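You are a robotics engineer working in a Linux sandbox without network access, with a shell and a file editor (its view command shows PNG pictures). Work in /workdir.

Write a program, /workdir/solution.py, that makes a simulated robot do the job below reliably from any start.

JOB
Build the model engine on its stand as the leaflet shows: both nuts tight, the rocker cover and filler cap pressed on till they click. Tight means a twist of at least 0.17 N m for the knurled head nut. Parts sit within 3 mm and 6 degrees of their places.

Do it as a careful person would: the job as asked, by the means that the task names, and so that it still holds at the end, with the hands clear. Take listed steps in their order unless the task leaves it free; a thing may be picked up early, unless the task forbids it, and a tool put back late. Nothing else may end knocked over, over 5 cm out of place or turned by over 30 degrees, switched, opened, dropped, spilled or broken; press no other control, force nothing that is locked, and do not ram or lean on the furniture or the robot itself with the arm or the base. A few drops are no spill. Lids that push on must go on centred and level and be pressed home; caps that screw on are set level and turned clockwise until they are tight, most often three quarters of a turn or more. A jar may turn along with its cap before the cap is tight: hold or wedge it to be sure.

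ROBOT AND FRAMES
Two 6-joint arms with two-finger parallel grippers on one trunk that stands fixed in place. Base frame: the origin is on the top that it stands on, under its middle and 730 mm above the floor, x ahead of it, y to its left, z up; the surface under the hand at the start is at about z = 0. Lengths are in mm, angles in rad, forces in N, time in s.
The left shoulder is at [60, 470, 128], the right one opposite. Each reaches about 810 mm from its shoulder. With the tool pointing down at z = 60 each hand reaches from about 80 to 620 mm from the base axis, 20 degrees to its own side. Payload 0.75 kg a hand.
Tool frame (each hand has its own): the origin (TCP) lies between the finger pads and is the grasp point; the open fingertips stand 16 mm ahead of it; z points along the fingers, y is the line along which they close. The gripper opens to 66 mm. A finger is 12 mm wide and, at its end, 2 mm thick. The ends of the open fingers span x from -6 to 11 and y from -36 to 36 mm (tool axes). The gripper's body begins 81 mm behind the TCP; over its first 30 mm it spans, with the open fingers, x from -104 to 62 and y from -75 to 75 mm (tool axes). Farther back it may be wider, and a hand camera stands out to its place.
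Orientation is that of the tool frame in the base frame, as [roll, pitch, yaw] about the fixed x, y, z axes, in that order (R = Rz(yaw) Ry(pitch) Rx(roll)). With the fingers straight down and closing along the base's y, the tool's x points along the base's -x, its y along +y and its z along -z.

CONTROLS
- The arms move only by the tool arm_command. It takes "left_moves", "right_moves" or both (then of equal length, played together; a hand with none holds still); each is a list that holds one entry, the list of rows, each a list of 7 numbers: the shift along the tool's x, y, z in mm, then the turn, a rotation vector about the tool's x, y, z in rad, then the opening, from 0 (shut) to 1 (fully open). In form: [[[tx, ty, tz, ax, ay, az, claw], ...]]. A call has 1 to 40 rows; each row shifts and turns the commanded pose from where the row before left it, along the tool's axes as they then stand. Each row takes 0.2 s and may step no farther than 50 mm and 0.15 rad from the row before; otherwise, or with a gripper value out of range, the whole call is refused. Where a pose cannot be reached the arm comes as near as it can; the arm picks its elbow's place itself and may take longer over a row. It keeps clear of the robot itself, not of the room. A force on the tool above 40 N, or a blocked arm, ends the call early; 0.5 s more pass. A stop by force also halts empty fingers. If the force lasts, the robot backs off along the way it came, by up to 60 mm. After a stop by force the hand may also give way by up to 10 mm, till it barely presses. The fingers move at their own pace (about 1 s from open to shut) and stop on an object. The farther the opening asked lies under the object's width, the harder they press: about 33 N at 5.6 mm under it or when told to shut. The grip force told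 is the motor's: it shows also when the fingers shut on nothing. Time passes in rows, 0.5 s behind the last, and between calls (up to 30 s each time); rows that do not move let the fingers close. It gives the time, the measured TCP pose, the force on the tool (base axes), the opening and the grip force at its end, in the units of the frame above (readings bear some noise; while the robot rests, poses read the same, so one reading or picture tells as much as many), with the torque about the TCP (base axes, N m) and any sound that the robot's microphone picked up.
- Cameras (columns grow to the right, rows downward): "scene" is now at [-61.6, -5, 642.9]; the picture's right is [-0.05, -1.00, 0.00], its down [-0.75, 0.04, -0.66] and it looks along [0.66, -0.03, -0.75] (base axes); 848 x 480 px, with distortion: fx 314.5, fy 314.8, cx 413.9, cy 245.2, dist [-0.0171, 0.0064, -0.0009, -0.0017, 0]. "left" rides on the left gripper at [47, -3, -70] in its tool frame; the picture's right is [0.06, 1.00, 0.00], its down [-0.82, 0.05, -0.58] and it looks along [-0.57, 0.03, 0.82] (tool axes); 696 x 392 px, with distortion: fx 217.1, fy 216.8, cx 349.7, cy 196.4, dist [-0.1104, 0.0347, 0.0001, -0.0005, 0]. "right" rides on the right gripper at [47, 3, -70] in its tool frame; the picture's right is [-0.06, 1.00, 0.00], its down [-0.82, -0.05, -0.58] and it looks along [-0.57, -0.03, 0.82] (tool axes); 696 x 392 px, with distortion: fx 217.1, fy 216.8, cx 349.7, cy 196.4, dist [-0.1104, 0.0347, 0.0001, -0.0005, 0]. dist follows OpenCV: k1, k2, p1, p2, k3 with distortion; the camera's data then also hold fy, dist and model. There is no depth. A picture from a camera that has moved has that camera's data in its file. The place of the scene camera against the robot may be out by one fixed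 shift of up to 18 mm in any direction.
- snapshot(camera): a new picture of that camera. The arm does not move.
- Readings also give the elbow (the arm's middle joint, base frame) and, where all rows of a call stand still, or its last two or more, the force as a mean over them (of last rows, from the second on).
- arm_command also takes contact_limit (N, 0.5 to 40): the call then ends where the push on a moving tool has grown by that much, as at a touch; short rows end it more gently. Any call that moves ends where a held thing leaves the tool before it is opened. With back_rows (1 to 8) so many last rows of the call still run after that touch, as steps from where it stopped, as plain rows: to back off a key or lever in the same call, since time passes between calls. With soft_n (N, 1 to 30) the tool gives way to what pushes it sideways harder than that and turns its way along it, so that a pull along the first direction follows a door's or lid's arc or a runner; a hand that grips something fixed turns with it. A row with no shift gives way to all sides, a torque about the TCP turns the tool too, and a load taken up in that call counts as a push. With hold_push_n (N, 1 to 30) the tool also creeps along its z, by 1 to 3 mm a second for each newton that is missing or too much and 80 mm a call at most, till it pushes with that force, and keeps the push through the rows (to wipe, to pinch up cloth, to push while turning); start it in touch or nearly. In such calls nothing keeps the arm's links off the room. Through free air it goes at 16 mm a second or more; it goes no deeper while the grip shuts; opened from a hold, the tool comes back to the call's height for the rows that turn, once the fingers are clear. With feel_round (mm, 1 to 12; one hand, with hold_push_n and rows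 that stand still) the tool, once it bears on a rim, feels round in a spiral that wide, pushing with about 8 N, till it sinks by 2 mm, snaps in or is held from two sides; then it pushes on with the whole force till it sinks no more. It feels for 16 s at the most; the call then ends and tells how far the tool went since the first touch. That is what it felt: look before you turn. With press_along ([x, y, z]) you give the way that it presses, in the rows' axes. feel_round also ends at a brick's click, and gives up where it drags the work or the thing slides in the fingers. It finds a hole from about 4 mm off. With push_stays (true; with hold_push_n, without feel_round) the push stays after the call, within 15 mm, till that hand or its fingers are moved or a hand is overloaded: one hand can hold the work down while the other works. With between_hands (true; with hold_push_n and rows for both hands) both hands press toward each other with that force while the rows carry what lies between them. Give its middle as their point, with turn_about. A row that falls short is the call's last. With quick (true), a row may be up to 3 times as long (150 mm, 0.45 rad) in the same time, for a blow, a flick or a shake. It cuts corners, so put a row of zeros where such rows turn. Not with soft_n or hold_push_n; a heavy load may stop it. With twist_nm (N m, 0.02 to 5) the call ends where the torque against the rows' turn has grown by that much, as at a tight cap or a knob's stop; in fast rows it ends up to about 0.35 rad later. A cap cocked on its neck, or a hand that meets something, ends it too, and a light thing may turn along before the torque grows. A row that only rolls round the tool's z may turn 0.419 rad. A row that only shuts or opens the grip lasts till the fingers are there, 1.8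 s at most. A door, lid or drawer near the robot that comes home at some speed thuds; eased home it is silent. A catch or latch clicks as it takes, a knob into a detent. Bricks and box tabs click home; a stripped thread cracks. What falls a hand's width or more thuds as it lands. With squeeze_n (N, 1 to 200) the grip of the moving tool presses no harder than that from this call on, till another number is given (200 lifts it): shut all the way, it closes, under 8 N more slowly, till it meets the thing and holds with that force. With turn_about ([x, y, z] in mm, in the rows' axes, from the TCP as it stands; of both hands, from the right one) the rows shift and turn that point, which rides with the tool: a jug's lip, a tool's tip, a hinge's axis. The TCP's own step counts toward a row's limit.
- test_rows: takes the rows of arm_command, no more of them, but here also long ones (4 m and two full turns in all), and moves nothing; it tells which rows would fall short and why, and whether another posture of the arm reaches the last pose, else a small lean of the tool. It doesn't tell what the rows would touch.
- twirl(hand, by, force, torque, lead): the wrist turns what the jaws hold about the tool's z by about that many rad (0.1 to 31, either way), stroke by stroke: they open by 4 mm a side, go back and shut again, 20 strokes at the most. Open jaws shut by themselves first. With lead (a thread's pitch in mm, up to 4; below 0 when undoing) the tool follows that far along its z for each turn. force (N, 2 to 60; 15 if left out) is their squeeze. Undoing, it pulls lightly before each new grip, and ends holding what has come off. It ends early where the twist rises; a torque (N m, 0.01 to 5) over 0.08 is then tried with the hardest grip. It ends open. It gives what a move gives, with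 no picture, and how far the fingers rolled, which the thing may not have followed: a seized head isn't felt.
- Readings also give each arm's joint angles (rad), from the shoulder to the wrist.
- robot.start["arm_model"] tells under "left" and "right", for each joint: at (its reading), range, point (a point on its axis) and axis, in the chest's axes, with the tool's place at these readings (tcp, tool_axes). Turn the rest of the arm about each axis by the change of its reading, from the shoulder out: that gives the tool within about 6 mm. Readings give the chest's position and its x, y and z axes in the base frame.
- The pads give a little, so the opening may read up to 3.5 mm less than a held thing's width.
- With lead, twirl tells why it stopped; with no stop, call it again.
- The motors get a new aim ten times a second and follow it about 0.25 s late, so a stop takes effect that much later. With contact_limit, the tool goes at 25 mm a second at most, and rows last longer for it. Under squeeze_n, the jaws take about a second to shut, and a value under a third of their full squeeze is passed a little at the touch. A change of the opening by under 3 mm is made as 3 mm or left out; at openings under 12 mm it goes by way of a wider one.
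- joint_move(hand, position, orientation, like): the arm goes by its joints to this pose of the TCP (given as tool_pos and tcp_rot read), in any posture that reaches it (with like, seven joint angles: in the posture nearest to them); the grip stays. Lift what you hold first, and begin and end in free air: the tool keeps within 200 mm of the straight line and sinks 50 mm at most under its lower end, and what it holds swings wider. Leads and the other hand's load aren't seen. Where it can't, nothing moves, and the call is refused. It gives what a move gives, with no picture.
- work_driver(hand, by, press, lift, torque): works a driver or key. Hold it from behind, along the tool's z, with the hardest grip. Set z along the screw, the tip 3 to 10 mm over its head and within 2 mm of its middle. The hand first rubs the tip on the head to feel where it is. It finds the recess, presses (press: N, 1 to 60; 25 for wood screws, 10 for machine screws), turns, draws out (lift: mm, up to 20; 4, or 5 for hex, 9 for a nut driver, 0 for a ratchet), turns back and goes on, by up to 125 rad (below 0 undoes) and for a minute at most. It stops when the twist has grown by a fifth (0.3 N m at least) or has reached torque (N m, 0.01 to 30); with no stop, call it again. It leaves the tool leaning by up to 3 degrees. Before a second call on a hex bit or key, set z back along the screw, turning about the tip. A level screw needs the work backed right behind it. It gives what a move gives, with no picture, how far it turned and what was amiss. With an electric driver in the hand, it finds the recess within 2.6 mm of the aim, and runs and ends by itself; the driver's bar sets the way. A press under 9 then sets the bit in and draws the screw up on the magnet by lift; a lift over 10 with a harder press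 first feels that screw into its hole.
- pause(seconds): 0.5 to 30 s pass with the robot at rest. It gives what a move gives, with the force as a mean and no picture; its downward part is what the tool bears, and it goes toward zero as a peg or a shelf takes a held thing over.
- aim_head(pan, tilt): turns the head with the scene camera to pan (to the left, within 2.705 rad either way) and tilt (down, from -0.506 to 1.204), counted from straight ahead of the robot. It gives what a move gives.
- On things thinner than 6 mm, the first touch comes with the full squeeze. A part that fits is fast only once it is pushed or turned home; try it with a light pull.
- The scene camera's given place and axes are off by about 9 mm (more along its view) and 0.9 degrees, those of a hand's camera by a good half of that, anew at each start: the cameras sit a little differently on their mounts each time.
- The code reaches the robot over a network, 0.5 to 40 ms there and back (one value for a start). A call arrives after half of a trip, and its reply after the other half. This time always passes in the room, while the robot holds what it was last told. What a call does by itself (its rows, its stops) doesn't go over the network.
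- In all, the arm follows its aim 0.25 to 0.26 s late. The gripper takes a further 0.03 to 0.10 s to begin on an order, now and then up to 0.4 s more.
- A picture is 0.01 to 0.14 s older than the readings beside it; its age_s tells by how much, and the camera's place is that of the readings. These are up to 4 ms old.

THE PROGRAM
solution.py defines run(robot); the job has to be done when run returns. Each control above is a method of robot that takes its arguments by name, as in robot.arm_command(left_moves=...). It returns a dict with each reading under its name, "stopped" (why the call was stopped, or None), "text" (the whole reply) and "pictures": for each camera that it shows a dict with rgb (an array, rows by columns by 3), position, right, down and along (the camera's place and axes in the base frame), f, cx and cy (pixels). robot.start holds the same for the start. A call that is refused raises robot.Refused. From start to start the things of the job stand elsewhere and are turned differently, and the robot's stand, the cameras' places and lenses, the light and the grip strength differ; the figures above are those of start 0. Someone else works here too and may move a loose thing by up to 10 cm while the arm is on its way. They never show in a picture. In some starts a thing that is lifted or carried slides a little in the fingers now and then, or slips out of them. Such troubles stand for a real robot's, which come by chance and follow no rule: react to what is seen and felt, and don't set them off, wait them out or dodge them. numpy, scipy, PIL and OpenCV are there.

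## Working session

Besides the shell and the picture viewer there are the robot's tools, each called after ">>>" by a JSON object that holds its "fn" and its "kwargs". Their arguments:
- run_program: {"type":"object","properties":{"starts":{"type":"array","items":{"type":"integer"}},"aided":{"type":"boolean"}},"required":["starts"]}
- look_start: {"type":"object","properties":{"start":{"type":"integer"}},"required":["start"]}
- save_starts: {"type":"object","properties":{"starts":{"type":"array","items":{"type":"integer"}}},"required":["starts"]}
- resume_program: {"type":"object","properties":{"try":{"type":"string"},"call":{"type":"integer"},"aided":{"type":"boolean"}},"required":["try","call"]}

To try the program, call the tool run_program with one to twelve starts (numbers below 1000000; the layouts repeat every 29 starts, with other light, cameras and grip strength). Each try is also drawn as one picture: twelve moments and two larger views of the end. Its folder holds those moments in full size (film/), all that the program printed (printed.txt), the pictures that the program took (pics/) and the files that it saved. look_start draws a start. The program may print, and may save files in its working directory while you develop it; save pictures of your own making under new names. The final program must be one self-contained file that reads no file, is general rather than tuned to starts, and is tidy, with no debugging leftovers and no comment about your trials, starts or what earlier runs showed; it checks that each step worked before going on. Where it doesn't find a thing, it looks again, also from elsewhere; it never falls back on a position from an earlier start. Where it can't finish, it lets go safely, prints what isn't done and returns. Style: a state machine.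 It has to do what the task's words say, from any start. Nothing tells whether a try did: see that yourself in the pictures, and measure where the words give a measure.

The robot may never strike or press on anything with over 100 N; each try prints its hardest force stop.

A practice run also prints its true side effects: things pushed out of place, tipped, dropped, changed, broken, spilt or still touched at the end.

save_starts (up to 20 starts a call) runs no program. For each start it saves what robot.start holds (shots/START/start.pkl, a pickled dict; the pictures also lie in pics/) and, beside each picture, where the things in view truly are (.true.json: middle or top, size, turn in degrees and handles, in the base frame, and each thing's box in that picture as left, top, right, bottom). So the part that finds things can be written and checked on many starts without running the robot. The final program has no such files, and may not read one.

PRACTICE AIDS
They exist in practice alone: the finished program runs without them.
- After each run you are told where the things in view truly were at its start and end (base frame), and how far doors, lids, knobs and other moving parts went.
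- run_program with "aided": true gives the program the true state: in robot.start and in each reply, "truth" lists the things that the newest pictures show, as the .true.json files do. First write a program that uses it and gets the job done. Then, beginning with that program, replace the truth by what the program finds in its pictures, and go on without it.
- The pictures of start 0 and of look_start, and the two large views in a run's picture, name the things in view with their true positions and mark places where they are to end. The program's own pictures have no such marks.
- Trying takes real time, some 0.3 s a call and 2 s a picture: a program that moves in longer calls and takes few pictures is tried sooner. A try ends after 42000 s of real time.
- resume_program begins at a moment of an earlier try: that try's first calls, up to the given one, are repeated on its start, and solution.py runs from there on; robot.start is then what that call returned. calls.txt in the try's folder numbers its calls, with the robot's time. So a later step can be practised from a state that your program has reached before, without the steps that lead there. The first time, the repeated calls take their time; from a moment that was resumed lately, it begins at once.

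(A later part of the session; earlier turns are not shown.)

```bash
cd /workdir; for d in runs/012*; do grep -E '^===|^plan|down to|feel|DONE|press |twirl|\] (arm|joint|REF)|Error|Stopped|END|width' $d/log.txt | cut -c1-170; done
```

```text
=== step 0 at call 28
plan radiator 1.3615947464900775 left 0.0
   width 54.9 32.3 64.8
   [52] down to 5.3 [ 0.1  0.4  7.6 -0.2  0.1  0.1] [ 1.3 -7.4  0.1]
   [54] down to -1.5 [ 0.4 -0.4  1.1 -0.1  0.1  0.1] [ 1.7 -8.9  0.9]
   [55] down to -1.5 [ 0.4 -0.4  1.1 -0.1  0.1  0.1] [ 2.  -7.9  0. ]
   press 8 [ 1.   0.3 -2.3 -0.1 -0.2  0. ] [ 1.  -8.7  4.9]
   DONE radiator [ 1.   0.1 -3.4 -0.3  0.3  0.1] true [169.0, -70.0, 70.0] [25.0, 115.0] y23.0 T0 | me [170.8 -70.3  21.8] y23.7 T0.4 
=== step 1 at call 62
plan oil filter inf
=== step 2 at call 62
plan block 1.930552341346194 left 0.0
   width 51.7 33.2 101.0
   [91] down to 72.0 [ 0.5 -0.6 74.   0.   0.2 -0. ] [ 4.5 -9.9  1.7]
   [93] down to 54.0 [ 0.2 -0.3 54.6  0.2  0.1 -0. ] [ 4.5 -8.8  2. ]
   [94] down to 34.6 [ 0.3 -0.5 35.2 -0.2  0.2 -0. ] [  4.1 -10.5   0.8]
   [95] down to 15.2 [ 0.2  0.5 15.3 -0.1  0.2 -0.1] [ 0.  -0.1  0.1]
   [96] down to -1.5 [ 0.4  0.4  0.2 -0.3  0.2 -0.2] [0.1 0.7 2.9]
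   DONE block [-0.1  0.3  0.4 -0.5  0.2 -0.4] true [258.0, -32.0, 74.0] [53.0, 95.0] y23.0 T0 | me [258.6 -31.6  53.4] y23.1 T0.5 
=== step 3 at call 100
plan piston 0.7980380510953491 left 0.0
   width 18.5 32.9 140.2
   [120] down to 37.0 [-0.1 -0.5 39.1 -0.5 -0.6  0. ] [ 3.1 -9.7  2.9]
   [122] down to 30.5 [-0.3 -0.9 33.1 -0.8 -0.4  0. ] [ 1.  -4.7  4.2]
   [123] down to 30.5 [-0.1 -1.4 33.1 -1.1 -0.5  0. ] [ 0.8 -4.2  7.2]
   DONE piston [-1.   4.1  7.1 14.8 -5.9  0. ] true [224.0, -46.0, 98.0] [86.0, 111.0] y-155.0 T1 | me [221.5 -42.8  60.8] y-171.5 T16.0 
=== step 4 at call 127
plan piston 0.6115072037013851 left 0.0
   width 18.5 33.1 166.8
   [150] down to 37.0 [ 0.2  0.2 38.3 -0.5 -0.4  0. ] [ 0.5  0.5 -1. ]
   [152] down to 30.5 [ 0.5 -1.  32.4 -0.8 -0.5  0. ] [ 2.3 -4.2  7.6]
   DONE piston [ 0.5 -1.3  0.5 -0.9 -0.4  0. ] true [247.0, -36.0, 97.0] [85.0, 110.0] y174.0 T2 | me [248.1 -37.   54.2] y173.6 T0.8 
=== step 5 at call 156
plan piston 2.328623246228584 left 29.999999999999996
   width 18.5 33.2 199.0
   [176] down to 37.0 [ 0.   0.2 36.9  0.1  0.   0. ] [ 1.8 -2.5  1.8]
   [178] down to 30.5 [ 0.7  0.  33.1 -0.  -0.1  0. ] [ 2.8 -2.1  7.3]
   [179] down to 30.5 [ 0.7  0.  33.1 -0.  -0.1  0. ] [ 2.5 -3.6  5.8]
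   DONE piston [ 0.3  0.4  1.6  0.  -0.   0. ] true [270.0, -27.0, 75.0] [63.0, 87.0] y115.0 T0 | me [270.3 -25.6  55.3] y113.6 T0.2 
=== step 6 at call 183
plan piston 0.8006880492434862 left 0.0
   width 18.1 33.2 230.2
   [203] down to 37.0 [ 0.1 -1.  39.6 -0.5  0.5 -0. ] [ 4.  -8.   2.6]
   [204] down to 35.0 [-0.3 -1.1 36.6 -0.7  0.6 -0. ] [ 3.8 -7.5  4.9]
   [206] down to 30.5 [-0.3 -1.2 32.1 -1.1  0.6 -0. ] [ 2.  -4.7  6.4]
   DONE piston [-0.7 -1.3  0.2 -1.1  0.5 -0. ] true [271.0, -27.0, 75.0] [63.0, 87.0] y114.0 T0 | me [293.  -17.7  53.7] y22.9 T1.1 
=== step 7 at call 210
plan gasket 3.6842280684641677 left 0.0
   width 51.8 9.6 259.3
   [240] down to 30.0 [-0.3 -1.3 31.1 -0.1  0.2  0.4] [ 3.4 -7.9  2.2]
   [242] down to 11.3 [ 0.1 -1.  25.2 -0.8  5.5  0.5] [ 1.6 -3.3  8.6]
   [243] down to 5.2 [ 0.3 -1.5 21.3 -2.2  5.6  0.5] [ 1.3 -1.1 12.8]
   [244] down to 3.5 [-0.5 -1.5  8.3 -2.2  5.7  0.6] [ 1.3 -2.  12.5]
   [245] down to 3.5 [-0.5 -1.5  8.3 -2.2  5.7  0.6] [ 1.7 -1.6 13. ]
   DONE gasket [ 1.8 -0.3 19.5 -0.2 16.9  0.4] true [261.0, -31.0, 114.0] [95.0, 134.0] y-156.0 T17 | me [260.6 -30.8 114.6] y-156.0 T17.1 
=== step 8 at call 249
plan head inf
=== step 9 at call 249
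plan nut inf
=== step 10 at call 249
plan nut inf
=== step 11 at call 249
plan rocker cover 0.7682963731998713 right 0.0
   width 32.8 32.7 303.4
   [274] down to 2.0 [ 0.3 -0.6  1.8  0.3 -0.4  0.2] [-0.1  0.6  1.6]
   [276] down to -1.5 [ 0.1 -0.2  1.2  0.5 -0.4  0.1] [ 0.6 -0.4  6.5]
   press 8 [-0.1 -0.1  0.3  0.6 -0.3  0. ] [ 0.8  0.2 14. ]
  [279] arm_command None {'heard': 'snap'}
   press 16 [ 0.1 -0.6 -0.1  0.5 -0.4 -0.1] [ 0.7 -0.6 20.7]
   press 28 [ 0.2 -0.6 -0.1  0.5 -0.4  0. ] [ 2.5  1.3 29.2]
   DONE rocker cover [-0.5  0.1 -0.9 -0.1  0.5 -0.2] true [434.0, -265.0, 41.0] [29.0, 53.0] y90.0 T0 | me [ 437.  -261.9   28.1] y90.4 T0.6 
=== step 12 at call 285
plan filler cap 0.6700398486395044 right 0.0
   width 16.0 33.1 335.7
   [309] down to 1.0 [ 0.3  0.3  2.2 -0.2 -0.2 -0. ] [-1.1  0.4  5.6]
   [311] down to -1.5 [ 0.1  1.1  2.  -0.1 -0.3 -0. ] [-2.7 -1.7 11.4]
   press 8 [ 0.1  1.3  2.  -0.2 -0.4 -0. ] [-1.1 -1.7 14.5]
  [314] arm_command None {'heard': 'snap'}
   press 16 [-0.2  1.4  0.4 -0.4 -0.5 -0. ] [ 0.5 -1.4 22.4]
   press 28 [-0.2  1.4  0.5 -0.4 -0.5 -0. ] [-3.5 -3.1 28.8]
   DONE filler cap [ 0.4  1.   1.1 -0.5 -0.3 -0. ] true [435.0, -265.0, 53.0] [46.0, 60.0] y60.0 T0 | me [ 436.8 -262.3   46.6] y59.7 T0.9 
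=== step 13 at call 320
plan exhaust stack 0.44300292610048747 right 0.0
   width 16.5 33.3 367.4
   [339] down to 6.5 [ 0.5 -0.1  6.4 -0.3  0.   0. ] [1.  0.9 1.3]
   [341] down to -1.5 [ 0.7 -0.8  0.3 -0.4 -0.   0. ] [-2.1 -1.2  5.3]
   press 8 [ 0.6 -1.4  0.2 -0.9 -0.2  0. ] [-0.8  0.7 16.6]
   DONE exhaust stack [ 0.1  0.2  0.3 -1.2 -0.2  0. ] true [396.0, -293.0, 55.0] [25.0, 85.0] y-45.0 T0 | me [ 398.9 -291.2   24.3] y-59.3 T1.1 
=== step 14 at call 348
plan air cleaner 1.037418811781063 right 0.0
   width 38.4 33.2 394.4
   [369] down to 5.0 [0.4 3.1 8.5 0.6 0.3 0. ] [ 0.7 -0.7  4.2]
   [370] down to 3.0 [0.2 5.9 7.4 1.1 0.5 0. ] [0.6 0.2 6. ]
   [372] down to -1.5 [-1.3  9.7  8.   2.2  1.   0. ] [-2.7 -1.4 13.3]
   press 8 [-1.5 10.1  8.2  2.4  1.1  0. ] [-0.9 -1.1 19.8]
   DONE air cleaner [ 1.  11.7  7.7  2.7  0.7  0. ] true [488.0, -264.0, 55.0] [44.0, 66.0] y-74.0 T4 | me [ 492.2 -263.6   44.4] y-74.0 T2.9 
END 379 413.4 737 40
=== step 0 at call 28
plan radiator 0.6764009383193164 left 0.0
   width 54.7 32.6 65.2
   [52] down to 5.3 [-0.7  0.9  7.8  0.4  0.   0.1] [ 1.8 -5.2  0.7]
   [54] down to -1.5 [-0.8  0.9 -0.3  0.6  0.1  0.2] [ 1.3 -3.9  1.2]
   press 8 [-0.7  0.9 -0.6  0.6  0.1  0.2] [ 2.4 -4.9 11.2]
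   DONE radiator [ 0.1 -0.1 -1.9  0.3 -0.3  0.5] true [294.0, -13.0, 70.0] [25.0, 116.0] y13.0 T1 | me [294.7 -14.9  22. ] y13.2 T0.8 
=== step 1 at call 61
plan oil filter 2.3038777099793246 left -20.0
   width 18.4 33.4 97.5
   [85] down to 5.6 [ 0.3  2.2 11.6  0.7 -0.1  0. ] [-0.4  4.3 10.3]
   [86] down to 3.6 [ 0.5  3.1 11.7  1.1 -0.   0. ] [-1.9  5.1 14.3]
  [88] arm_command stopped in row 3 (left hand): it sank and bears again, or is held from two sides; the commanded pose is now the measured one {'the left tool went since
   feel [ 0.7  1.1  2.4  1.  -0.   0. ] [0.8 0.2 2.7]
   [91] down to -1.5 [0.6 0.8 2.6 0.6 0.  0. ] [-1.5  4.3  8.1]
   press 8 [0.6 0.6 2.7 0.3 0.  0. ] [-1.3  1.8 15.7]
   DONE oil filter [ 0.1 -0.5  2.5  0.6  0.3  0. ] true [242.0, 17.0, 41.0] [24.0, 58.0] y-17.0 T1 | me [241.5  16.8  26.1] y-17.1 T1.6 
=== step 2 at call 98
plan block 0.7376226187878867 left 0.0
   width 51.7 33.3 135.9
   [128] down to 72.0 [ 0.2 -0.1 72.2  0.1  0.4  0.1] [ 2.3 -8.8  0.5]
   [130] down to 52.2 [ 0.5  0.9 52.8  0.3  0.4  0. ] [ 2.1 -9.2  0.7]
   [131] down to 32.8 [ 0.5  0.6 29.9  0.2  0.3  0. ] [-0.2  4.3  0. ]
   [132] down to 9.9 [0.6 0.9 9.8 0.4 0.2 0.1] [-1.  -0.1  2.2]
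   [133] down to -1.5 [ 0.4  1.  -0.2  0.2  0.3  0.2] [-1.6 -0.2  5.5]
   DONE block [ 0.7  0.6  0.6 -0.2  0.4  0.2] true [199.0, -36.0, 72.0] [50.0, 95.0] y13.0 T1 | me [199.2 -36.9  51.3] y12.9 T1.5 
=== step 3 at call 137
plan piston inf
=== step 4 at call 137
plan piston inf
=== step 5 at call 137
plan piston 0.5612269327401374 left 0.0
   width 18.4 33.2 176.2
   [159] down to 37.0 [ 0.   0.3 33.8  0.2  0.1 -0. ] [-0.4  3.1  0.6]
   [161] down to 30.5 [ 0.1 -0.5 32.5 -0.2  0.1 -0. ] [ 0.7 -1.8 12.4]
   DONE piston [-0.1 -0.4  0.6 -0.3  0.3 -0. ] true [211.0, -33.0, 73.0] [61.0, 86.0] y57.0 T1 | me [211.3 -34.1  52.1] y57.8 T1.2 
=== step 6 at call 165
plan piston 1.4938888730586943 left 10.0
   width 18.1 32.9 202.7
   [189] down to 37.0 [ 1.2 -0.7 39.2  0.1 -0.4  0. ] [0.1 1.2 2. ]
   [191] down to 30.5 [-1.  -0.7 29.9  1.7  4.3  0. ] [ 0.2 -0.8  4.4]
   DONE piston [-4.2  0.6 -1.2  1.6  4.2  0. ] true [212.0, -33.0, 74.0] [61.0, 86.0] y57.0 T1 | me [231.8 -28.5  51.2] y-136.4 T3.4 
=== step 7 at call 195
plan gasket 3.450791162332531 left 0.0
   width 51.9 10.0 235.3
   [219] down to 30.0 [ 0.7  0.1 29.9  0.  -0.  -0. ] [-0.6 -0.2  1.3]
   [221] down to 11.0 [ 0.1  0.7 11.7  0.2  0.2 -0.2] [ 0.1 -0.6  3.6]
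   [222] down to 3.5 [ 0.5  1.5  9.   0.3  0.2 -0.2] [-0.1 -0.3  8.4]
   [223] down to 3.5 [ 0.5  1.5  9.   0.3  0.2 -0.2] [-0.5  0.4  8. ]
   DONE gasket [ 0.   0.9  1.7 -0.4  0.6 -0.1] true [199.0, -36.0, 94.0] [92.0, 97.0] y12.0 T1 | me [199.2 -37.2  94.5] y12.7 T1.7 
=== step 8 at call 227
plan head 0.8471163378000297 right 0.0
   width 22.2 32.9 271.8
   [258] down to 28.5 [-0.8 -2.3 34.8 -0.6  0.5 -0.1] [ 0.1  1.1 13.4]
   [259] down to 26.5 [-2.2 -3.5 34.9 -1.2  0.9  0. ] [-0.7 -0.1 15.4]
  [261] arm_command stopped in row 3 (right hand): it sank and bears again, or is held from two sides; the commanded pose is now the measured one {'the right tool went si
   feel [-3.  -0.9  5.9 -4.9  3.6  0.4] [-0.1  3.1  4.3]
   [264] down to -1.5 [-2.4 -0.7  5.9 -5.4  2.8  0.4] [ 0.   2.5 13. ]
   DONE head [-0.6  0.6  2.9  1.   1.2  0.2] true [199.0, -38.0, 116.0] [93.0, 138.0] y-167.0 T3 | me [200.3 -39.8  97.4] y-167.0 T2.6 
=== step 9 at call 268
plan nut inf
=== step 10 at call 268
plan nut inf
=== step 11 at call 268
plan rocker cover 0.8332815974161054 right 0.0
   width 32.9 33.3 324.0
   [287] down to 2.0 [ 0.   0.6  1.2  0.4  0.1 -0.1] [0.4 0.2 0.5]
   [289] down to -1.5 [-0.6  0.2  0.1  0.4  0.1 -0.2] [0.4 0.6 6.6]
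  [291] arm_command None {'heard': 'snap'}
   press 8 [-0.2  0.2 -2.   0.3  0.1 -0.5] [-1.4 -2.   9.4]
   press 16 [-0.1  0.  -2.   0.3  0.1 -0.5] [-0.5  2.4 20.1]
   press 28 [-0.   0.1 -2.2  0.3  0.1 -0.5] [ 1.1  2.5 28.2]
   DONE rocker cover [-0.6  0.4 -1.3 -0.7 -0.9 -0.7] true [198.0, -35.0, 127.0] [114.0, 140.0] y-168.0 T1 | me [198.2 -35.3 115.9] y-167.6 T2.0 
=== step 12 at call 298
plan filler cap 0.6591381983607207 right 0.0
   width 15.6 32.8 353.6
   [322] down to 1.0 [ 1.  -0.1  2.5 -0.1 -0.   0. ] [-0.7 -1.4  4.7]
   [324] down to -1.5 [ 0.8 -0.2  2.5 -0.2  0.3  0. ] [-0.6  0.  12.1]
   press 8 [ 0.9  0.   2.4 -0.1  0.5  0. ] [ 0.9  0.8 18.3]
  [327] arm_command None {'heard': 'snap'}
   press 16 [ 0.8  0.3  1.7 -0.   0.4  0. ] [ 0.2  2.3 21.7]
   press 28 [0.6 0.4 0.2 0.1 0.4 0. ] [ 0.5  3.1 35.4]
   DONE filler cap [0.4 0.9 1.6 0.2 0.1 0. ] true [197.0, -35.0, 139.0] [132.0, 146.0] y146.0 T1 | me [197.2 -36.3 134.1] y147.6 T2.1 
=== step 13 at call 333
plan exhaust stack 0.4333723082283706 right 0.0
   width 16.5 33.2 386.9
   [355] down to 6.5 [-0.  -1.2  6.3 -0.   0.2 -0. ] [ 0.6 -0.9  1.2]
   [357] down to -1.5 [ 0.1 -1.3  0.5  0.3  0.1 -0. ] [ 0.2 -0.9  6.3]
   press 8 [ 2.6 -2.6 -0.9  0.4 -0.1 -0. ] [-1.7  1.2 13.4]
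   DONE exhaust stack [-0.9 -0.4 -2.1  0.5 -0.8 -0. ] true [162.0, -3.0, 140.0] [110.0, 171.0] y13.0 T1 | me [162.7  -3.5 109.1] y12.7 T1.5 
=== step 14 at call 364
plan air cleaner 0.745837170175914 right 0.0
   width 39.0 31.6 420.1
   [387] down to 5.0 [-1.  -0.9  6.8  0.6  0.7 -0. ] [-1.   1.6  2.2]
   [389] down to -1.5 [-1.  -1.  -0.8  0.7  0.6 -0. ] [-1.1 -0.2  3.1]
   press 8 [-0.9 -0.8 -1.4  0.7  0.6 -0. ] [-1.4 -0.4 13.6]
   DONE air cleaner [-1.1  0.4 -1.  -0.4  0.2  0. ] true [208.0, -77.0, 132.0] [123.0, 142.0] y-61.0 T1 | me [208.3 -78.7 123.4] y-62.1 T2.4 
END 396 441.5 1198 43
```

```bash
cd /workdir && wc -l src/*.py dev/*.py && cat solution.py && ls runs | tail -20
```

```text
   92 src/a_geometry.py
  110 src/b_shape.py
  280 src/c_kit.py
   51 src/d_linkage.py
  152 src/e_belief.py
  187 src/f_picture.py
  139 src/g_arm.py
   95 src/h_world.py
  105 src/j_plan.py
   22 dev/calib.py
   50 dev/g_fing.py
   40 dev/g_parts.py
   22 dev/g_round.py
   23 dev/g_stand.py
   14 dev/g_stand2.py
   91 dev/geo.py
   40 dev/harness.py
   30 dev/kin.py
   62 dev/lib.py
  138 dev/mech.py
   18 dev/ov.py
   15 dev/plot.py
    8 dev/runs.py
   46 dev/t_est.py
   15 dev/tab.py
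 1845 total
import sys; sys.path[:0]=['/workdir/dev']
import harness,mech
def run(robot): harness.main(robot,lambda r,s:mech.body(r,s,99))
002_start1
004_start26
005_start26
006_start2
006_start21
006_start5
007_start8
007_start9
008_start26
009_start10
010_start0
011_start0
012_start0
012_start13
```

```bash
cd /workdir && cat src/a_geometry.py src/b_shape.py src/c_kit.py
```

```text
from dataclasses import dataclass

import cv2
import numpy as np
from scipy.spatial.transform import Rotation

# ----------------------------------------------------------------------------
# Poses: 4 x 4 matrices, in mm
# ----------------------------------------------------------------------------

DEG = np.pi / 180
X, Y, Z = np.eye(3)
NIL = np.zeros(3)
DOWN = np.diag([-1.0, 1.0, -1.0])


def rot(vector):
    return cv2.Rodrigues(np.array(vector, float))[0]


def rotvec(matrix):
    return Rotation.from_matrix(matrix).as_rotvec()


def pose(place=NIL, axes=np.eye(3)):
    m = np.eye(4)
    m[:3, :3], m[:3, 3] = axes, place
    return m


def inverse(m):
    return pose(-m[:3, :3].T @ m[:3, 3], m[:3, :3].T)


def apply(m, points):
    return np.asarray(points, float) @ m[:3, :3].T + m[:3, 3]


def nudge(twist):
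    """The pose for a shift and a rotation vector."""
    return pose(twist[:3], rot(twist[3:]))


def twist_of(m):
    return np.r_[m[:3, 3], rotvec(m[:3, :3])]


def adjoint(m):
    """Carries a small twist from the inner frame of a pose to its outer frame."""
    a = np.zeros((6, 6))
    a[:3, :3] = a[3:, 3:] = m[:3, :3]
    a[:3, 3:] = np.cross(m[:3, 3], m[:3, :3].T).T
    return a


def length(v):
    return np.linalg.norm(v, axis=-1)


def unit(v):
    return v / (length(v)[..., None] + 1e-12)


def wrap(angle):
    return (angle + np.pi) % (2 * np.pi) - np.pi


def bearing(v):
    return np.arctan2(v[1], v[0])


def swing(a, b):
    """The shortest rotation vector that takes direction a to direction b."""
    axis = np.cross(a, b)
    return unit(axis) * np.arctan2(length(axis), np.dot(a, b))


def lattice(*levels):
    return np.stack(np.meshgrid(*levels, indexing='ij'), -1).reshape(-1, len(levels))


def spin(angle):
    return pose(NIL, rot(angle * Z))


def blend(a, b, share):
    """The pose that far along the straight way from a to b."""
    return a @ nudge(share * twist_of(inverse(a) @ b))


def tilt_of(m):
    return np.arccos(np.clip(m[2, 2], -1, 1))
from a_geometry import *
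# ----------------------------------------------------------------------------
# Shapes: the edges by which a part is found in a picture, and its bulk
# ----------------------------------------------------------------------------

LIGHT, DARK, RED, YELLOW, BLUE, NOT_GREEN, ANY = range(7)
INKS = np.array([[.33, .33, .33], [-.33, -.33, -.33], [1, -1, 0], [.5, .5, -1], [-1, 0, 1], [.7, -.9, .7],
                 [.33, .33, .33]])


class Shape:
    """Edge points run anticlockwise round a face, which has more of their ink than what lies outside.

    A point counts where its face is turned to the camera and its back face is not.
    An edge with a radius is the outline of a rod or a rounded corner about that line.
    """

    def __init__(self):
        self.rows = np.zeros((0, 15))
        self.boxes, self.drums = [], []

    def points(self, places, tangents, ink, face=NIL, back=NIL, radius=0.0):
        rows = np.zeros((len(places), 15))
        rows[:, 0:3], rows[:, 3:6], rows[:, 6:9], rows[:, 9:12] = places, tangents, face, back
        rows[:, 12:] = radius, ink, len(self.rows)
        self.rows = np.vstack([self.rows, rows])

    def line(self, a, b, count, ink, **how):
        a, b = np.array(a, float), np.array(b, float)
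        self.points(a + np.outer(np.linspace(0, 1, count + 2)[1:-1], b - a), unit(b - a), ink, **how)

    def circle(self, x, y, z, r, count, ink, which='top', radius=0.0):
        """A level circle: a whole 'top' rim, only its 'far' outline, or the near outline of a 'foot'."""
        a = np.arange(count) * 2 * np.pi / count
        out = np.c_[np.cos(a), np.sin(a), 0 * a]
        sign = -1 if which == 'foot' else 1
        self.points((x, y, z - sign * radius) + out * (r - radius), np.cross(Z, out), ink, radius=radius,
                    face=out if which == 'foot' else Z, back={'top': NIL, 'far': out, 'foot': -Z}[which])

    def rod(self, x, y, z0, z1, r, count, ink):
        self.line((x, y, z0), (x, y, z1), count, ink, radius=r)
        self.line((x, y, z1), (x, y, z0), count, ink, radius=r)

    def rectangle(self, x0, x1, y0, y1, z, counts, ink, which='top', radius=0.0):
        """A level rectangle, of the same three kinds as a circle."""
        z += radius if which == 'foot' else -radius
        x0, x1, y0, y1 = x0 + radius, x1 - radius, y0 + radius, y1 - radius
        corners = [(x0, y0, z), (x1, y0, z), (x1, y1, z), (x0, y1, z)]
        for i, out in enumerate((-Y, X, Y, -X)):
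            a, b = corners[i], corners[(i + 1) % 4]
            if which == 'foot':
                self.line(a, b, counts[i % 2], ink, face=out, radius=radius)
            else:
                self.line(a, b, counts[i % 2], ink, face=Z, back=out if which == 'far' else NIL, radius=radius)

    def uprights(self, x0, x1, y0, y1, z0, z1, count, ink, radius=0.0):
        """The upright edges of a box, where they are its outline."""
        x0, x1, y0, y1 = x0 + radius, x1 - radius, y0 + radius, y1 - radius
        sides = (-X, -Y, X, Y, -X)
        for i, (x, y) in enumerate([(x0, y0), (x1, y0), (x1, y1), (x0, y1)]):
            self.line((x, y, z0), (x, y, z1), count, ink, face=sides[i], back=sides[i + 1], radius=radius)
            self.line((x, y, z1), (x, y, z0), count, ink, face=sides[i + 1], back=sides[i], radius=radius)

    def box(self, x0, x1, y0, y1, z0, z1):
        self.boxes.append(np.array([[x0, y0, z0], [x1, y1, z1]], float))

    def drum(self, x, y, r, z0, z1):
        self.drums.append((x, y, r, z0, z1))

    def pieces(self):
        """The corners of each convex piece of its bulk."""
        ring = np.c_[np.cos(np.arange(16) * np.pi / 8), np.sin(np.arange(16) * np.pi / 8), np.zeros(16)]
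        return ([lattice(*box.T) for box in self.boxes]
                + [np.vstack([(x, y, z) + r * ring for z in (z0, z1)]) for x, y, r, z0, z1 in self.drums])

    def filling(self, spacing):
        """Points throughout its bulk."""
        points = [lattice(*(np.linspace(a, b, int((b - a) / spacing) + 2) for a, b in box.T)) for box in self.boxes]
        for corners in self.pieces()[len(self.boxes):]:
            middle = corners.mean(0)
            points += [corners, middle + (corners - middle) * (0.5, 0.5, 1), middle + (corners - middle) * (1, 1, 0.3)]
        return np.vstack(points)

    def edges(self, eye):
        """The edge points as seen from the eye, and which of them are turned to it."""
        places, tangents, radius = self.rows[:, 0:3], self.rows[:, 3:6], self.rows[:, 12:13]
        view = eye - places
        across = view - tangents * (view * tangents).sum(1)[:, None]
        sine = np.minimum(radius / length(across)[:, None], 1)
        out = unit(np.cross(tangents, across)) * np.sqrt(1 - sine ** 2) + unit(across) * sine
        face, back = ((unit(view) * self.rows[:, i:i + 3]).sum(1) for i in (6, 9))
        shown = ((face > 0.05) | ~self.rows[:, 6:9].any(1)) & (back <= 0) & (length(across) > 0.2 * length(view))
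        return places + radius * out, shown

    def hides(self, points, eye, grow):
        """Which points lie behind or in this shape's bulk, grown by a margin."""
        ray = eye - points
        ray[np.abs(ray) < 1e-9] = 1e-9
        hidden = np.zeros(len(points), bool)
        for low, high in self.boxes:
            t0, t1 = (low - grow - points) / ray, (high + grow - points) / ray
            hidden |= np.maximum(np.minimum(t0, t1).max(1), 0) < np.minimum(np.maximum(t0, t1).min(1), 1)
        for x, y, r, z0, z1 in self.drums:
            off = points[:, :2] - (x, y)
            a, b = (ray[:, :2] ** 2).sum(1), (off * ray[:, :2]).sum(1)
            root = np.sqrt(np.maximum(b * b - a * ((off * off).sum(1) - (r + grow) ** 2), 0))
            t0, t1 = (z0 - grow - points[:, 2]) / ray[:, 2], (z1 + grow - points[:, 2]) / ray[:, 2]
            enter = np.maximum(np.maximum((-b - root) / a, np.minimum(t0, t1)), 0)
            hidden |= enter < np.minimum(np.minimum((root - b) / a, np.maximum(t0, t1)), 1)
        return hidden
from b_shape import *
# ----------------------------------------------------------------------------
# The kit. Each part's origin is the middle of its underside; the stand's lies
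# under the middle of the engine, with x away from the radiator.
# ----------------------------------------------------------------------------

BOARD_TOP = 9.0
BOARD_HALF = np.array([160.0, 380.0])
STUDS = (-56.0, 56.0)
BORES = (-37.5, -12.5, 12.5, 37.5)
PLATE = (-65, 65, -26, 26)
BASE_TOP, DECK_TOP, BLOCK_TOP, GASKET_TOP, HEAD_TOP, COVER_TOP, STUD_TOP = 16.0, 44.0, 86.0, 87.5, 107.5, 124.5, 121.0


def board_shape():
    s = Shape()
    s.rectangle(-160, 160, -380, 380, BOARD_TOP, (50, 110), NOT_GREEN)
    return s


def fixtures_shape():
    """What else stands on and behind the board: the radiator's holder, a peg, the leaning leaflet, clutter."""
    s = Shape()
    s.box(52, 128, 314, 346, 0, 21)
    s.drum(38, -333, 5, 0, 23)
    for z in range(0, 240, 15):
        s.box(197 + 0.24 * z, 400, -235, 235, 0, z + 15)
    s.box(235, 400, -700, 700, 0, 150)
    return s


def stand_shape():
    s = Shape()
    base = (-111.8, 95.8, -57.7, 57.7)
    s.box(*base, 4, BASE_TOP)
    s.rectangle(*base, BASE_TOP, (40, 22), RED, 'far', 1.5)
    s.rectangle(*base, 4, (40, 22), DARK, 'foot', 1.5)
    s.box(-109, -85, -33, 33, BASE_TOP, 26.2)
    s.rectangle(-109, -85, -33, 33, 26.2, (8, 22), LIGHT)
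    s.rectangle(-104.4, -89.6, -28.3, 28.3, 26.2, (6, 20), DARK)
    s.drum(-52, -42, 13.6, BASE_TOP, 26.4)
    s.circle(-52, -42, 26.4, 13.6, 28, LIGHT)
    s.circle(-52, -42, 26.4, 10.0, 24, DARK)
    s.box(-66, 66, -26, 26, 40, DECK_TOP)
    s.box(-58, 58, -21, 21, BASE_TOP, DECK_TOP)
    for side in (-1, 1):
        s.line((-60, 25.8 * side, DECK_TOP), (60, 25.8 * side, DECK_TOP), 16, ANY)
        for x in (-22, 40):
            s.rectangle(x - 5.7, x + 5.7, *sorted((31.6 * side, 18 * side)), 25.6, (4, 5), LIGHT)
    for x in STUDS:
        s.drum(x, 0, 2.8, DECK_TOP, STUD_TOP)
        s.rod(x, 0, DECK_TOP, 120, 2.75, 20, ANY)
    s.box(66, 78, -27, 27, 18, 72)
    s.box(78, 92, -21, 21, 24, 66)
    s.box(-72, -66, -16, 16, 24, 82)
    s.box(-82, -77, -23, 23, 42, 86)
    return s


def block_shape():
    s = Shape()
    s.box(*PLATE, 0, 42)
    s.rectangle(*PLATE, 42, (36, 16), RED)
    s.rectangle(*PLATE, 0.2, (30, 14), RED, 'foot')
    s.uprights(*PLATE, 0, 42, 12, RED)
    for x in BORES:
        s.circle(x, 0, 42, 10.3, 24, DARK)
    for x in STUDS:
        s.circle(x, 0, 42, 3.5, 12, DARK)
    return s


def gasket_shape():
    s = Shape()
    s.box(*PLATE, -0.5, 1.5)
    s.rectangle(*PLATE, 1.5, (36, 16), RED, 'far')
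    s.rectangle(*PLATE, 0.5, (36, 16), RED, 'foot')
    for x in BORES:
        s.circle(x, 0, 1.5, 10.25, 24, ANY)
    for x in STUDS:
        s.circle(x, 0, 1.5, 3.45, 12, ANY)
    return s


def head_shape():
    s = Shape()
    s.box(*PLATE, 0, 20)
    s.rectangle(*PLATE, 20, (36, 16), LIGHT)
    s.uprights(*PLATE, 0, 20, 5, ANY)
    s.rectangle(*PLATE, 0, (20, 10), ANY, 'foot')
    for x in STUDS:
        s.circle(x, 0, 20, 3.55, 14, DARK)
    rail = (-33.4, 33.4, -11.4, 11.4)
    s.box(*rail, 19, 27)
    s.rectangle(*rail, 27, (24, 10), DARK, 'far')
    s.rectangle(*rail, 20, (24, 10), DARK, 'foot')
    s.drum(0, 44, 9.4, 8, 28)
    s.drum(0, 44, 5.3, 27, 38)
    s.rod(0, 44, 13, 28, 9.4, 8, YELLOW)
    s.rod(0, 44, 29, 38, 5.3, 4, YELLOW)
    s.circle(0, 44, 28, 9.4, 18, YELLOW, 'far')
    s.circle(0, 44, 38, 5.3, 16, ANY)
    s.box(-24, 24, 26, 40, 8, 15)
    s.drum(28, -38.5, 7.7, 3, 15.5)
    s.drum(28, -38.5, 4, 14, 27)
    s.rod(28, -38.5, 3, 15.5, 7.7, 5, RED)
    s.circle(28, -38.5, 15.5, 7.7, 18, RED, 'far')
    s.circle(28, -38.5, 27, 4, 14, ANY)
    s.box(-31, 31, -43, -26, 4, 12)
    return s


def cover_shape():
    s = Shape()
    body = (-39, 39, -17, 17)
    s.box(*body, 0, 17)
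    s.rectangle(*body, 17, (30, 14), RED, 'far', 1.5)
    s.rectangle(*body, 0, (30, 14), RED, 'foot', 1.5)
    s.uprights(*body, 1, 16, 5, RED, 1.5)
    s.drum(0, 0, 4.3, 16, 23)
    s.circle(0, 0, 22.6, 4.3, 16, ANY, 'far')
    s.circle(0, 0, 17, 4.3, 16, ANY, 'foot')
    s.rod(0, 0, 17, 22.6, 4.3, 3, ANY)
    return s


def radiator_shape():
    s = Shape()
    tank, core = (-6.7, 6.7, -28, 28), (-6.1, 6.1, -27.1, 27.1)
    s.box(*tank, 73.5, 86.5)
    s.drum(0, 0, 4, 85, 90)
    s.rectangle(*tank, 86.5, (6, 22), YELLOW, 'far', 2)
    s.rectangle(*tank, 73.5, (6, 22), YELLOW, 'foot', 2)
    s.uprights(*tank, 74.5, 85.5, 4, YELLOW, 2)
    s.box(*core, 0, 75)
    s.uprights(*core, 13, 73.5, 16, ANY)
    s.rectangle(*core, 12, (4, 16), BLUE, 'foot')
    s.box(*tank, 1, 11)
    s.rectangle(*tank, 0, (4, 16), YELLOW, 'foot', 2)
    return s


def piston_shape():
    s = Shape()
    s.drum(0, 0, 10, 0, 23.6)
    s.circle(0, 0, 23.4, 5.46, 24, RED)
    s.circle(0, 0, 24, 9.9, 28, ANY, 'far', 1.0)
    s.circle(0, 0, 21.4, 9.9, 24, LIGHT, 'foot')
    s.rod(0, 0, 1, 23, 9.9, 8, ANY)
    s.circle(0, 0, 0, 9.9, 16, ANY, 'foot', 1.0)
    return s


def filter_shape():
    s = Shape()
    s.drum(0, 0, 9.8, 0, 31)
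    s.drum(0, 0, 7, 29, 34)
    s.circle(0, 0, 33.7, 9.6, 28, BLUE, 'far', 3.5)
    s.rod(0, 0, 1, 18, 9.6, 8, BLUE)
    s.rod(0, 0, 24.3, 30, 9.6, 4, BLUE)
    s.circle(0, 0, 24.3, 9.7, 24, DARK, 'foot')
    s.circle(0, 0, 18.1, 10, 24, LIGHT, 'foot')
    s.circle(0, 0, 0.3, 9.6, 24, BLUE, 'foot', 1.0)
    return s


def nut_shape():
    s = Shape()
    s.drum(0, 0, 11.4, 4, 14)
    s.drum(0, 0, 6, 0, 6)
    s.circle(0, 0, 14, 11.2, 32, YELLOW, 'far', 0.5)
    s.circle(0, 0, 14, 3.2, 16, DARK)
    s.rod(0, 0, 5, 13, 11.3, 4, YELLOW)
    s.circle(0, 0, 4, 11.2, 28, YELLOW, 'foot', 0.5)
    return s


def cap_shape():
    s = Shape()
    s.drum(0, 0, 8.4, 0, 13.5)
    s.circle(0, 0, 14, 8.2, 28, YELLOW, 'far', 1.5)
    s.rod(0, 0, 2, 12, 8.3, 6, YELLOW)
    s.circle(0, 0, 1.2, 8.3, 28, YELLOW, 'foot', 0.5)
    return s


def stack_shape():
    s = Shape()
    s.drum(0, 0, 7.5, 0, 22)
    s.drum(0, 0, 9, 20, 45)
    s.drum(0, 0, 5.5, 43, 60)
    s.circle(0, 0, 60, 4.1, 18, DARK)
    s.circle(0, 0, 60, 5.55, 18, ANY, 'far')
    s.rod(0, 0, 50, 60, 5.55, 4, ANY)
    s.rod(0, 0, 21, 45, 8.9, 10, ANY)
    s.circle(0, 0, 45, 9, 24, ANY)
    s.rod(0, 0, 0, 16, 7.45, 6, ANY)
    s.circle(0, 0, 0, 7.45, 14, ANY, 'foot')
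    return s


def cleaner_shape():
    s = Shape()
    s.drum(0, 0, 20.2, 0, 15)
    s.drum(0, 0, 12, 13, 17)
    s.circle(0, 0, 14.7, 21, 48, ANY, 'far', 1.0)
    s.circle(0, 0, 13.4, 21, 48, LIGHT, 'foot')
    s.circle(0, 0, 0, 20.2, 36, DARK, 'foot')
    s.rod(0, 0, 0, 12, 20.2, 4, DARK)
    return s


TIP, WIDEST = 16.5, 66.0
FINGER_TIP = np.array([[8.5, 0.3, 17.1], [-1.5, 0.0, 16.2]])
FINGER_ROOT = np.array([[18.6, 25.5, -36.5], [-25.4, 6.7, -49.2]])
FINGER_WINDOW = np.array([[5.3, 4.9, -20.9], [9.5, 6.9, -43.0], [21.8, 7.2, -55.8], [2.8, 6.9, -55.9]])


def fingers_shape(width):
    """The outlines of both fingers in the tool frame, as their own camera sees them."""
    s = Shape()
    for a, b, count in ((FINGER_ROOT[0], FINGER_TIP[0], 24), (*FINGER_TIP, 6), (FINGER_TIP[1], FINGER_ROOT[1], 24),
                        (*FINGER_WINDOW[:2], 8), (*FINGER_WINDOW[2:], 8)):
        a, b = a + Y * width / 2, b + Y * width / 2
        s.line(a, b, count, DARK)
        s.line(b * (1, -1, 1), a * (1, -1, 1), count, DARK)
    return s


def finger_points(width, side, back=0.0):
    """Points over one finger, which widens and thickens from its tip; back widens it away from the camera."""
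    depth, across, through = lattice(np.r_[0:20:4, 20:64:7, 95], np.linspace(0, 1, 5), np.linspace(0, 1, 3)).T
    low, high = np.maximum(-1.5 - back - 0.365 * depth, -27), np.interp(depth, (0, 53, 66), (8.5, 18.6, 28))
    inner, outer = 0.1 * depth, np.interp(depth, (0, 54), (2, 26))
    return np.c_[low + (high - low) * across, side * (width / 2 + inner + (outer - inner) * through), TIP - depth]


def palm_shape():
    """The gripper behind its fingers: rail, camera, bracket and wrist."""
    s = Shape()
    s.box(-38, 30, -77, 77, -102, -78)
    s.box(30, 62, -13, 13, -90, -66)
    s.box(-106, -38, -24, 24, -138, -95)
    s.box(-36, 36, -36, 36, -225, -102)
    return s


@dataclass(eq=False)
class Kind:
    """What there is to know of one sort of part, in the order of the leaflet."""
    name: str
    shape: Shape
    height: float
    ways: int           # in how many turns about z it looks the same
    grips: tuple        # each: turn about z, width, and x, z of the pinch
    lowest: float       # how far down its side the fingertips may reach
    host: str           # what it goes onto
    seats: tuple        # its places there
    depth: float        # how far it slides in


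ROUND = 24
KINDS = [
    Kind('radiator', radiator_shape(), 90, 2, ((0, 56, 0, 79),), 74, 'stand', ((-97, 0, BASE_TOP),), 10.3),
    Kind('oil filter', filter_shape(), 34, ROUND, ((0, 20, 0, 25),), 20, 'stand', ((-52, -42, BASE_TOP),), 10.6),
    Kind('block', block_shape(), 42, 2, ((0, 52, 0, 31),), 21, 'stand', ((0, 0, DECK_TOP),), STUD_TOP - DECK_TOP),
    Kind('piston', piston_shape(), 24, ROUND, ((0, 20, 0, 16),), 11, 'block', tuple((x, 0, 0) for x in BORES), 42),
    Kind('gasket', gasket_shape(), 1.5, 2, ((0, 52, 0, 0.7),), -5, 'stand', ((0, 0, BLOCK_TOP),), STUD_TOP - BLOCK_TOP),
    Kind('head', head_shape(), 27, 1, ((0, 23, 0, 24),), 20.5, 'stand', ((0, 0, GASKET_TOP),), STUD_TOP - GASKET_TOP),
    Kind('nut', nut_shape(), 14, ROUND, ((0, 23, 0, 8),), 3, 'stand', tuple((x, 0, HEAD_TOP) for x in STUDS),
         STUD_TOP - HEAD_TOP),
    Kind('rocker cover', cover_shape(), 17, 2, ((0, 34, 0, 9),), 3, 'head', ((0, 0, 20),), 7),
    Kind('filler cap', cap_shape(), 14, ROUND, ((0, 17, 0, 7),), 3, 'rocker cover', ((0, 0, 17),), 6),
    Kind('exhaust stack', stack_shape(), 60, ROUND, ((0, 18, 0, 33),), 25, 'head', ((28, -38.5, 15.5),), 11.5),
    Kind('air cleaner', cleaner_shape(), 18, ROUND, ((0, 42, 0, 8),), 3, 'head', ((0, 44, 28),), 10),
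]
KIND = {kind.name: kind for kind in KINDS}
STAND = Kind('stand', stand_shape(), STUD_TOP, 1, (), 0, '', (), 0)
BOARD = Kind('board', board_shape(), BOARD_TOP, 2, (), 0, '', (), 0)
PALM, FIXTURES = palm_shape(), fixtures_shape()
```

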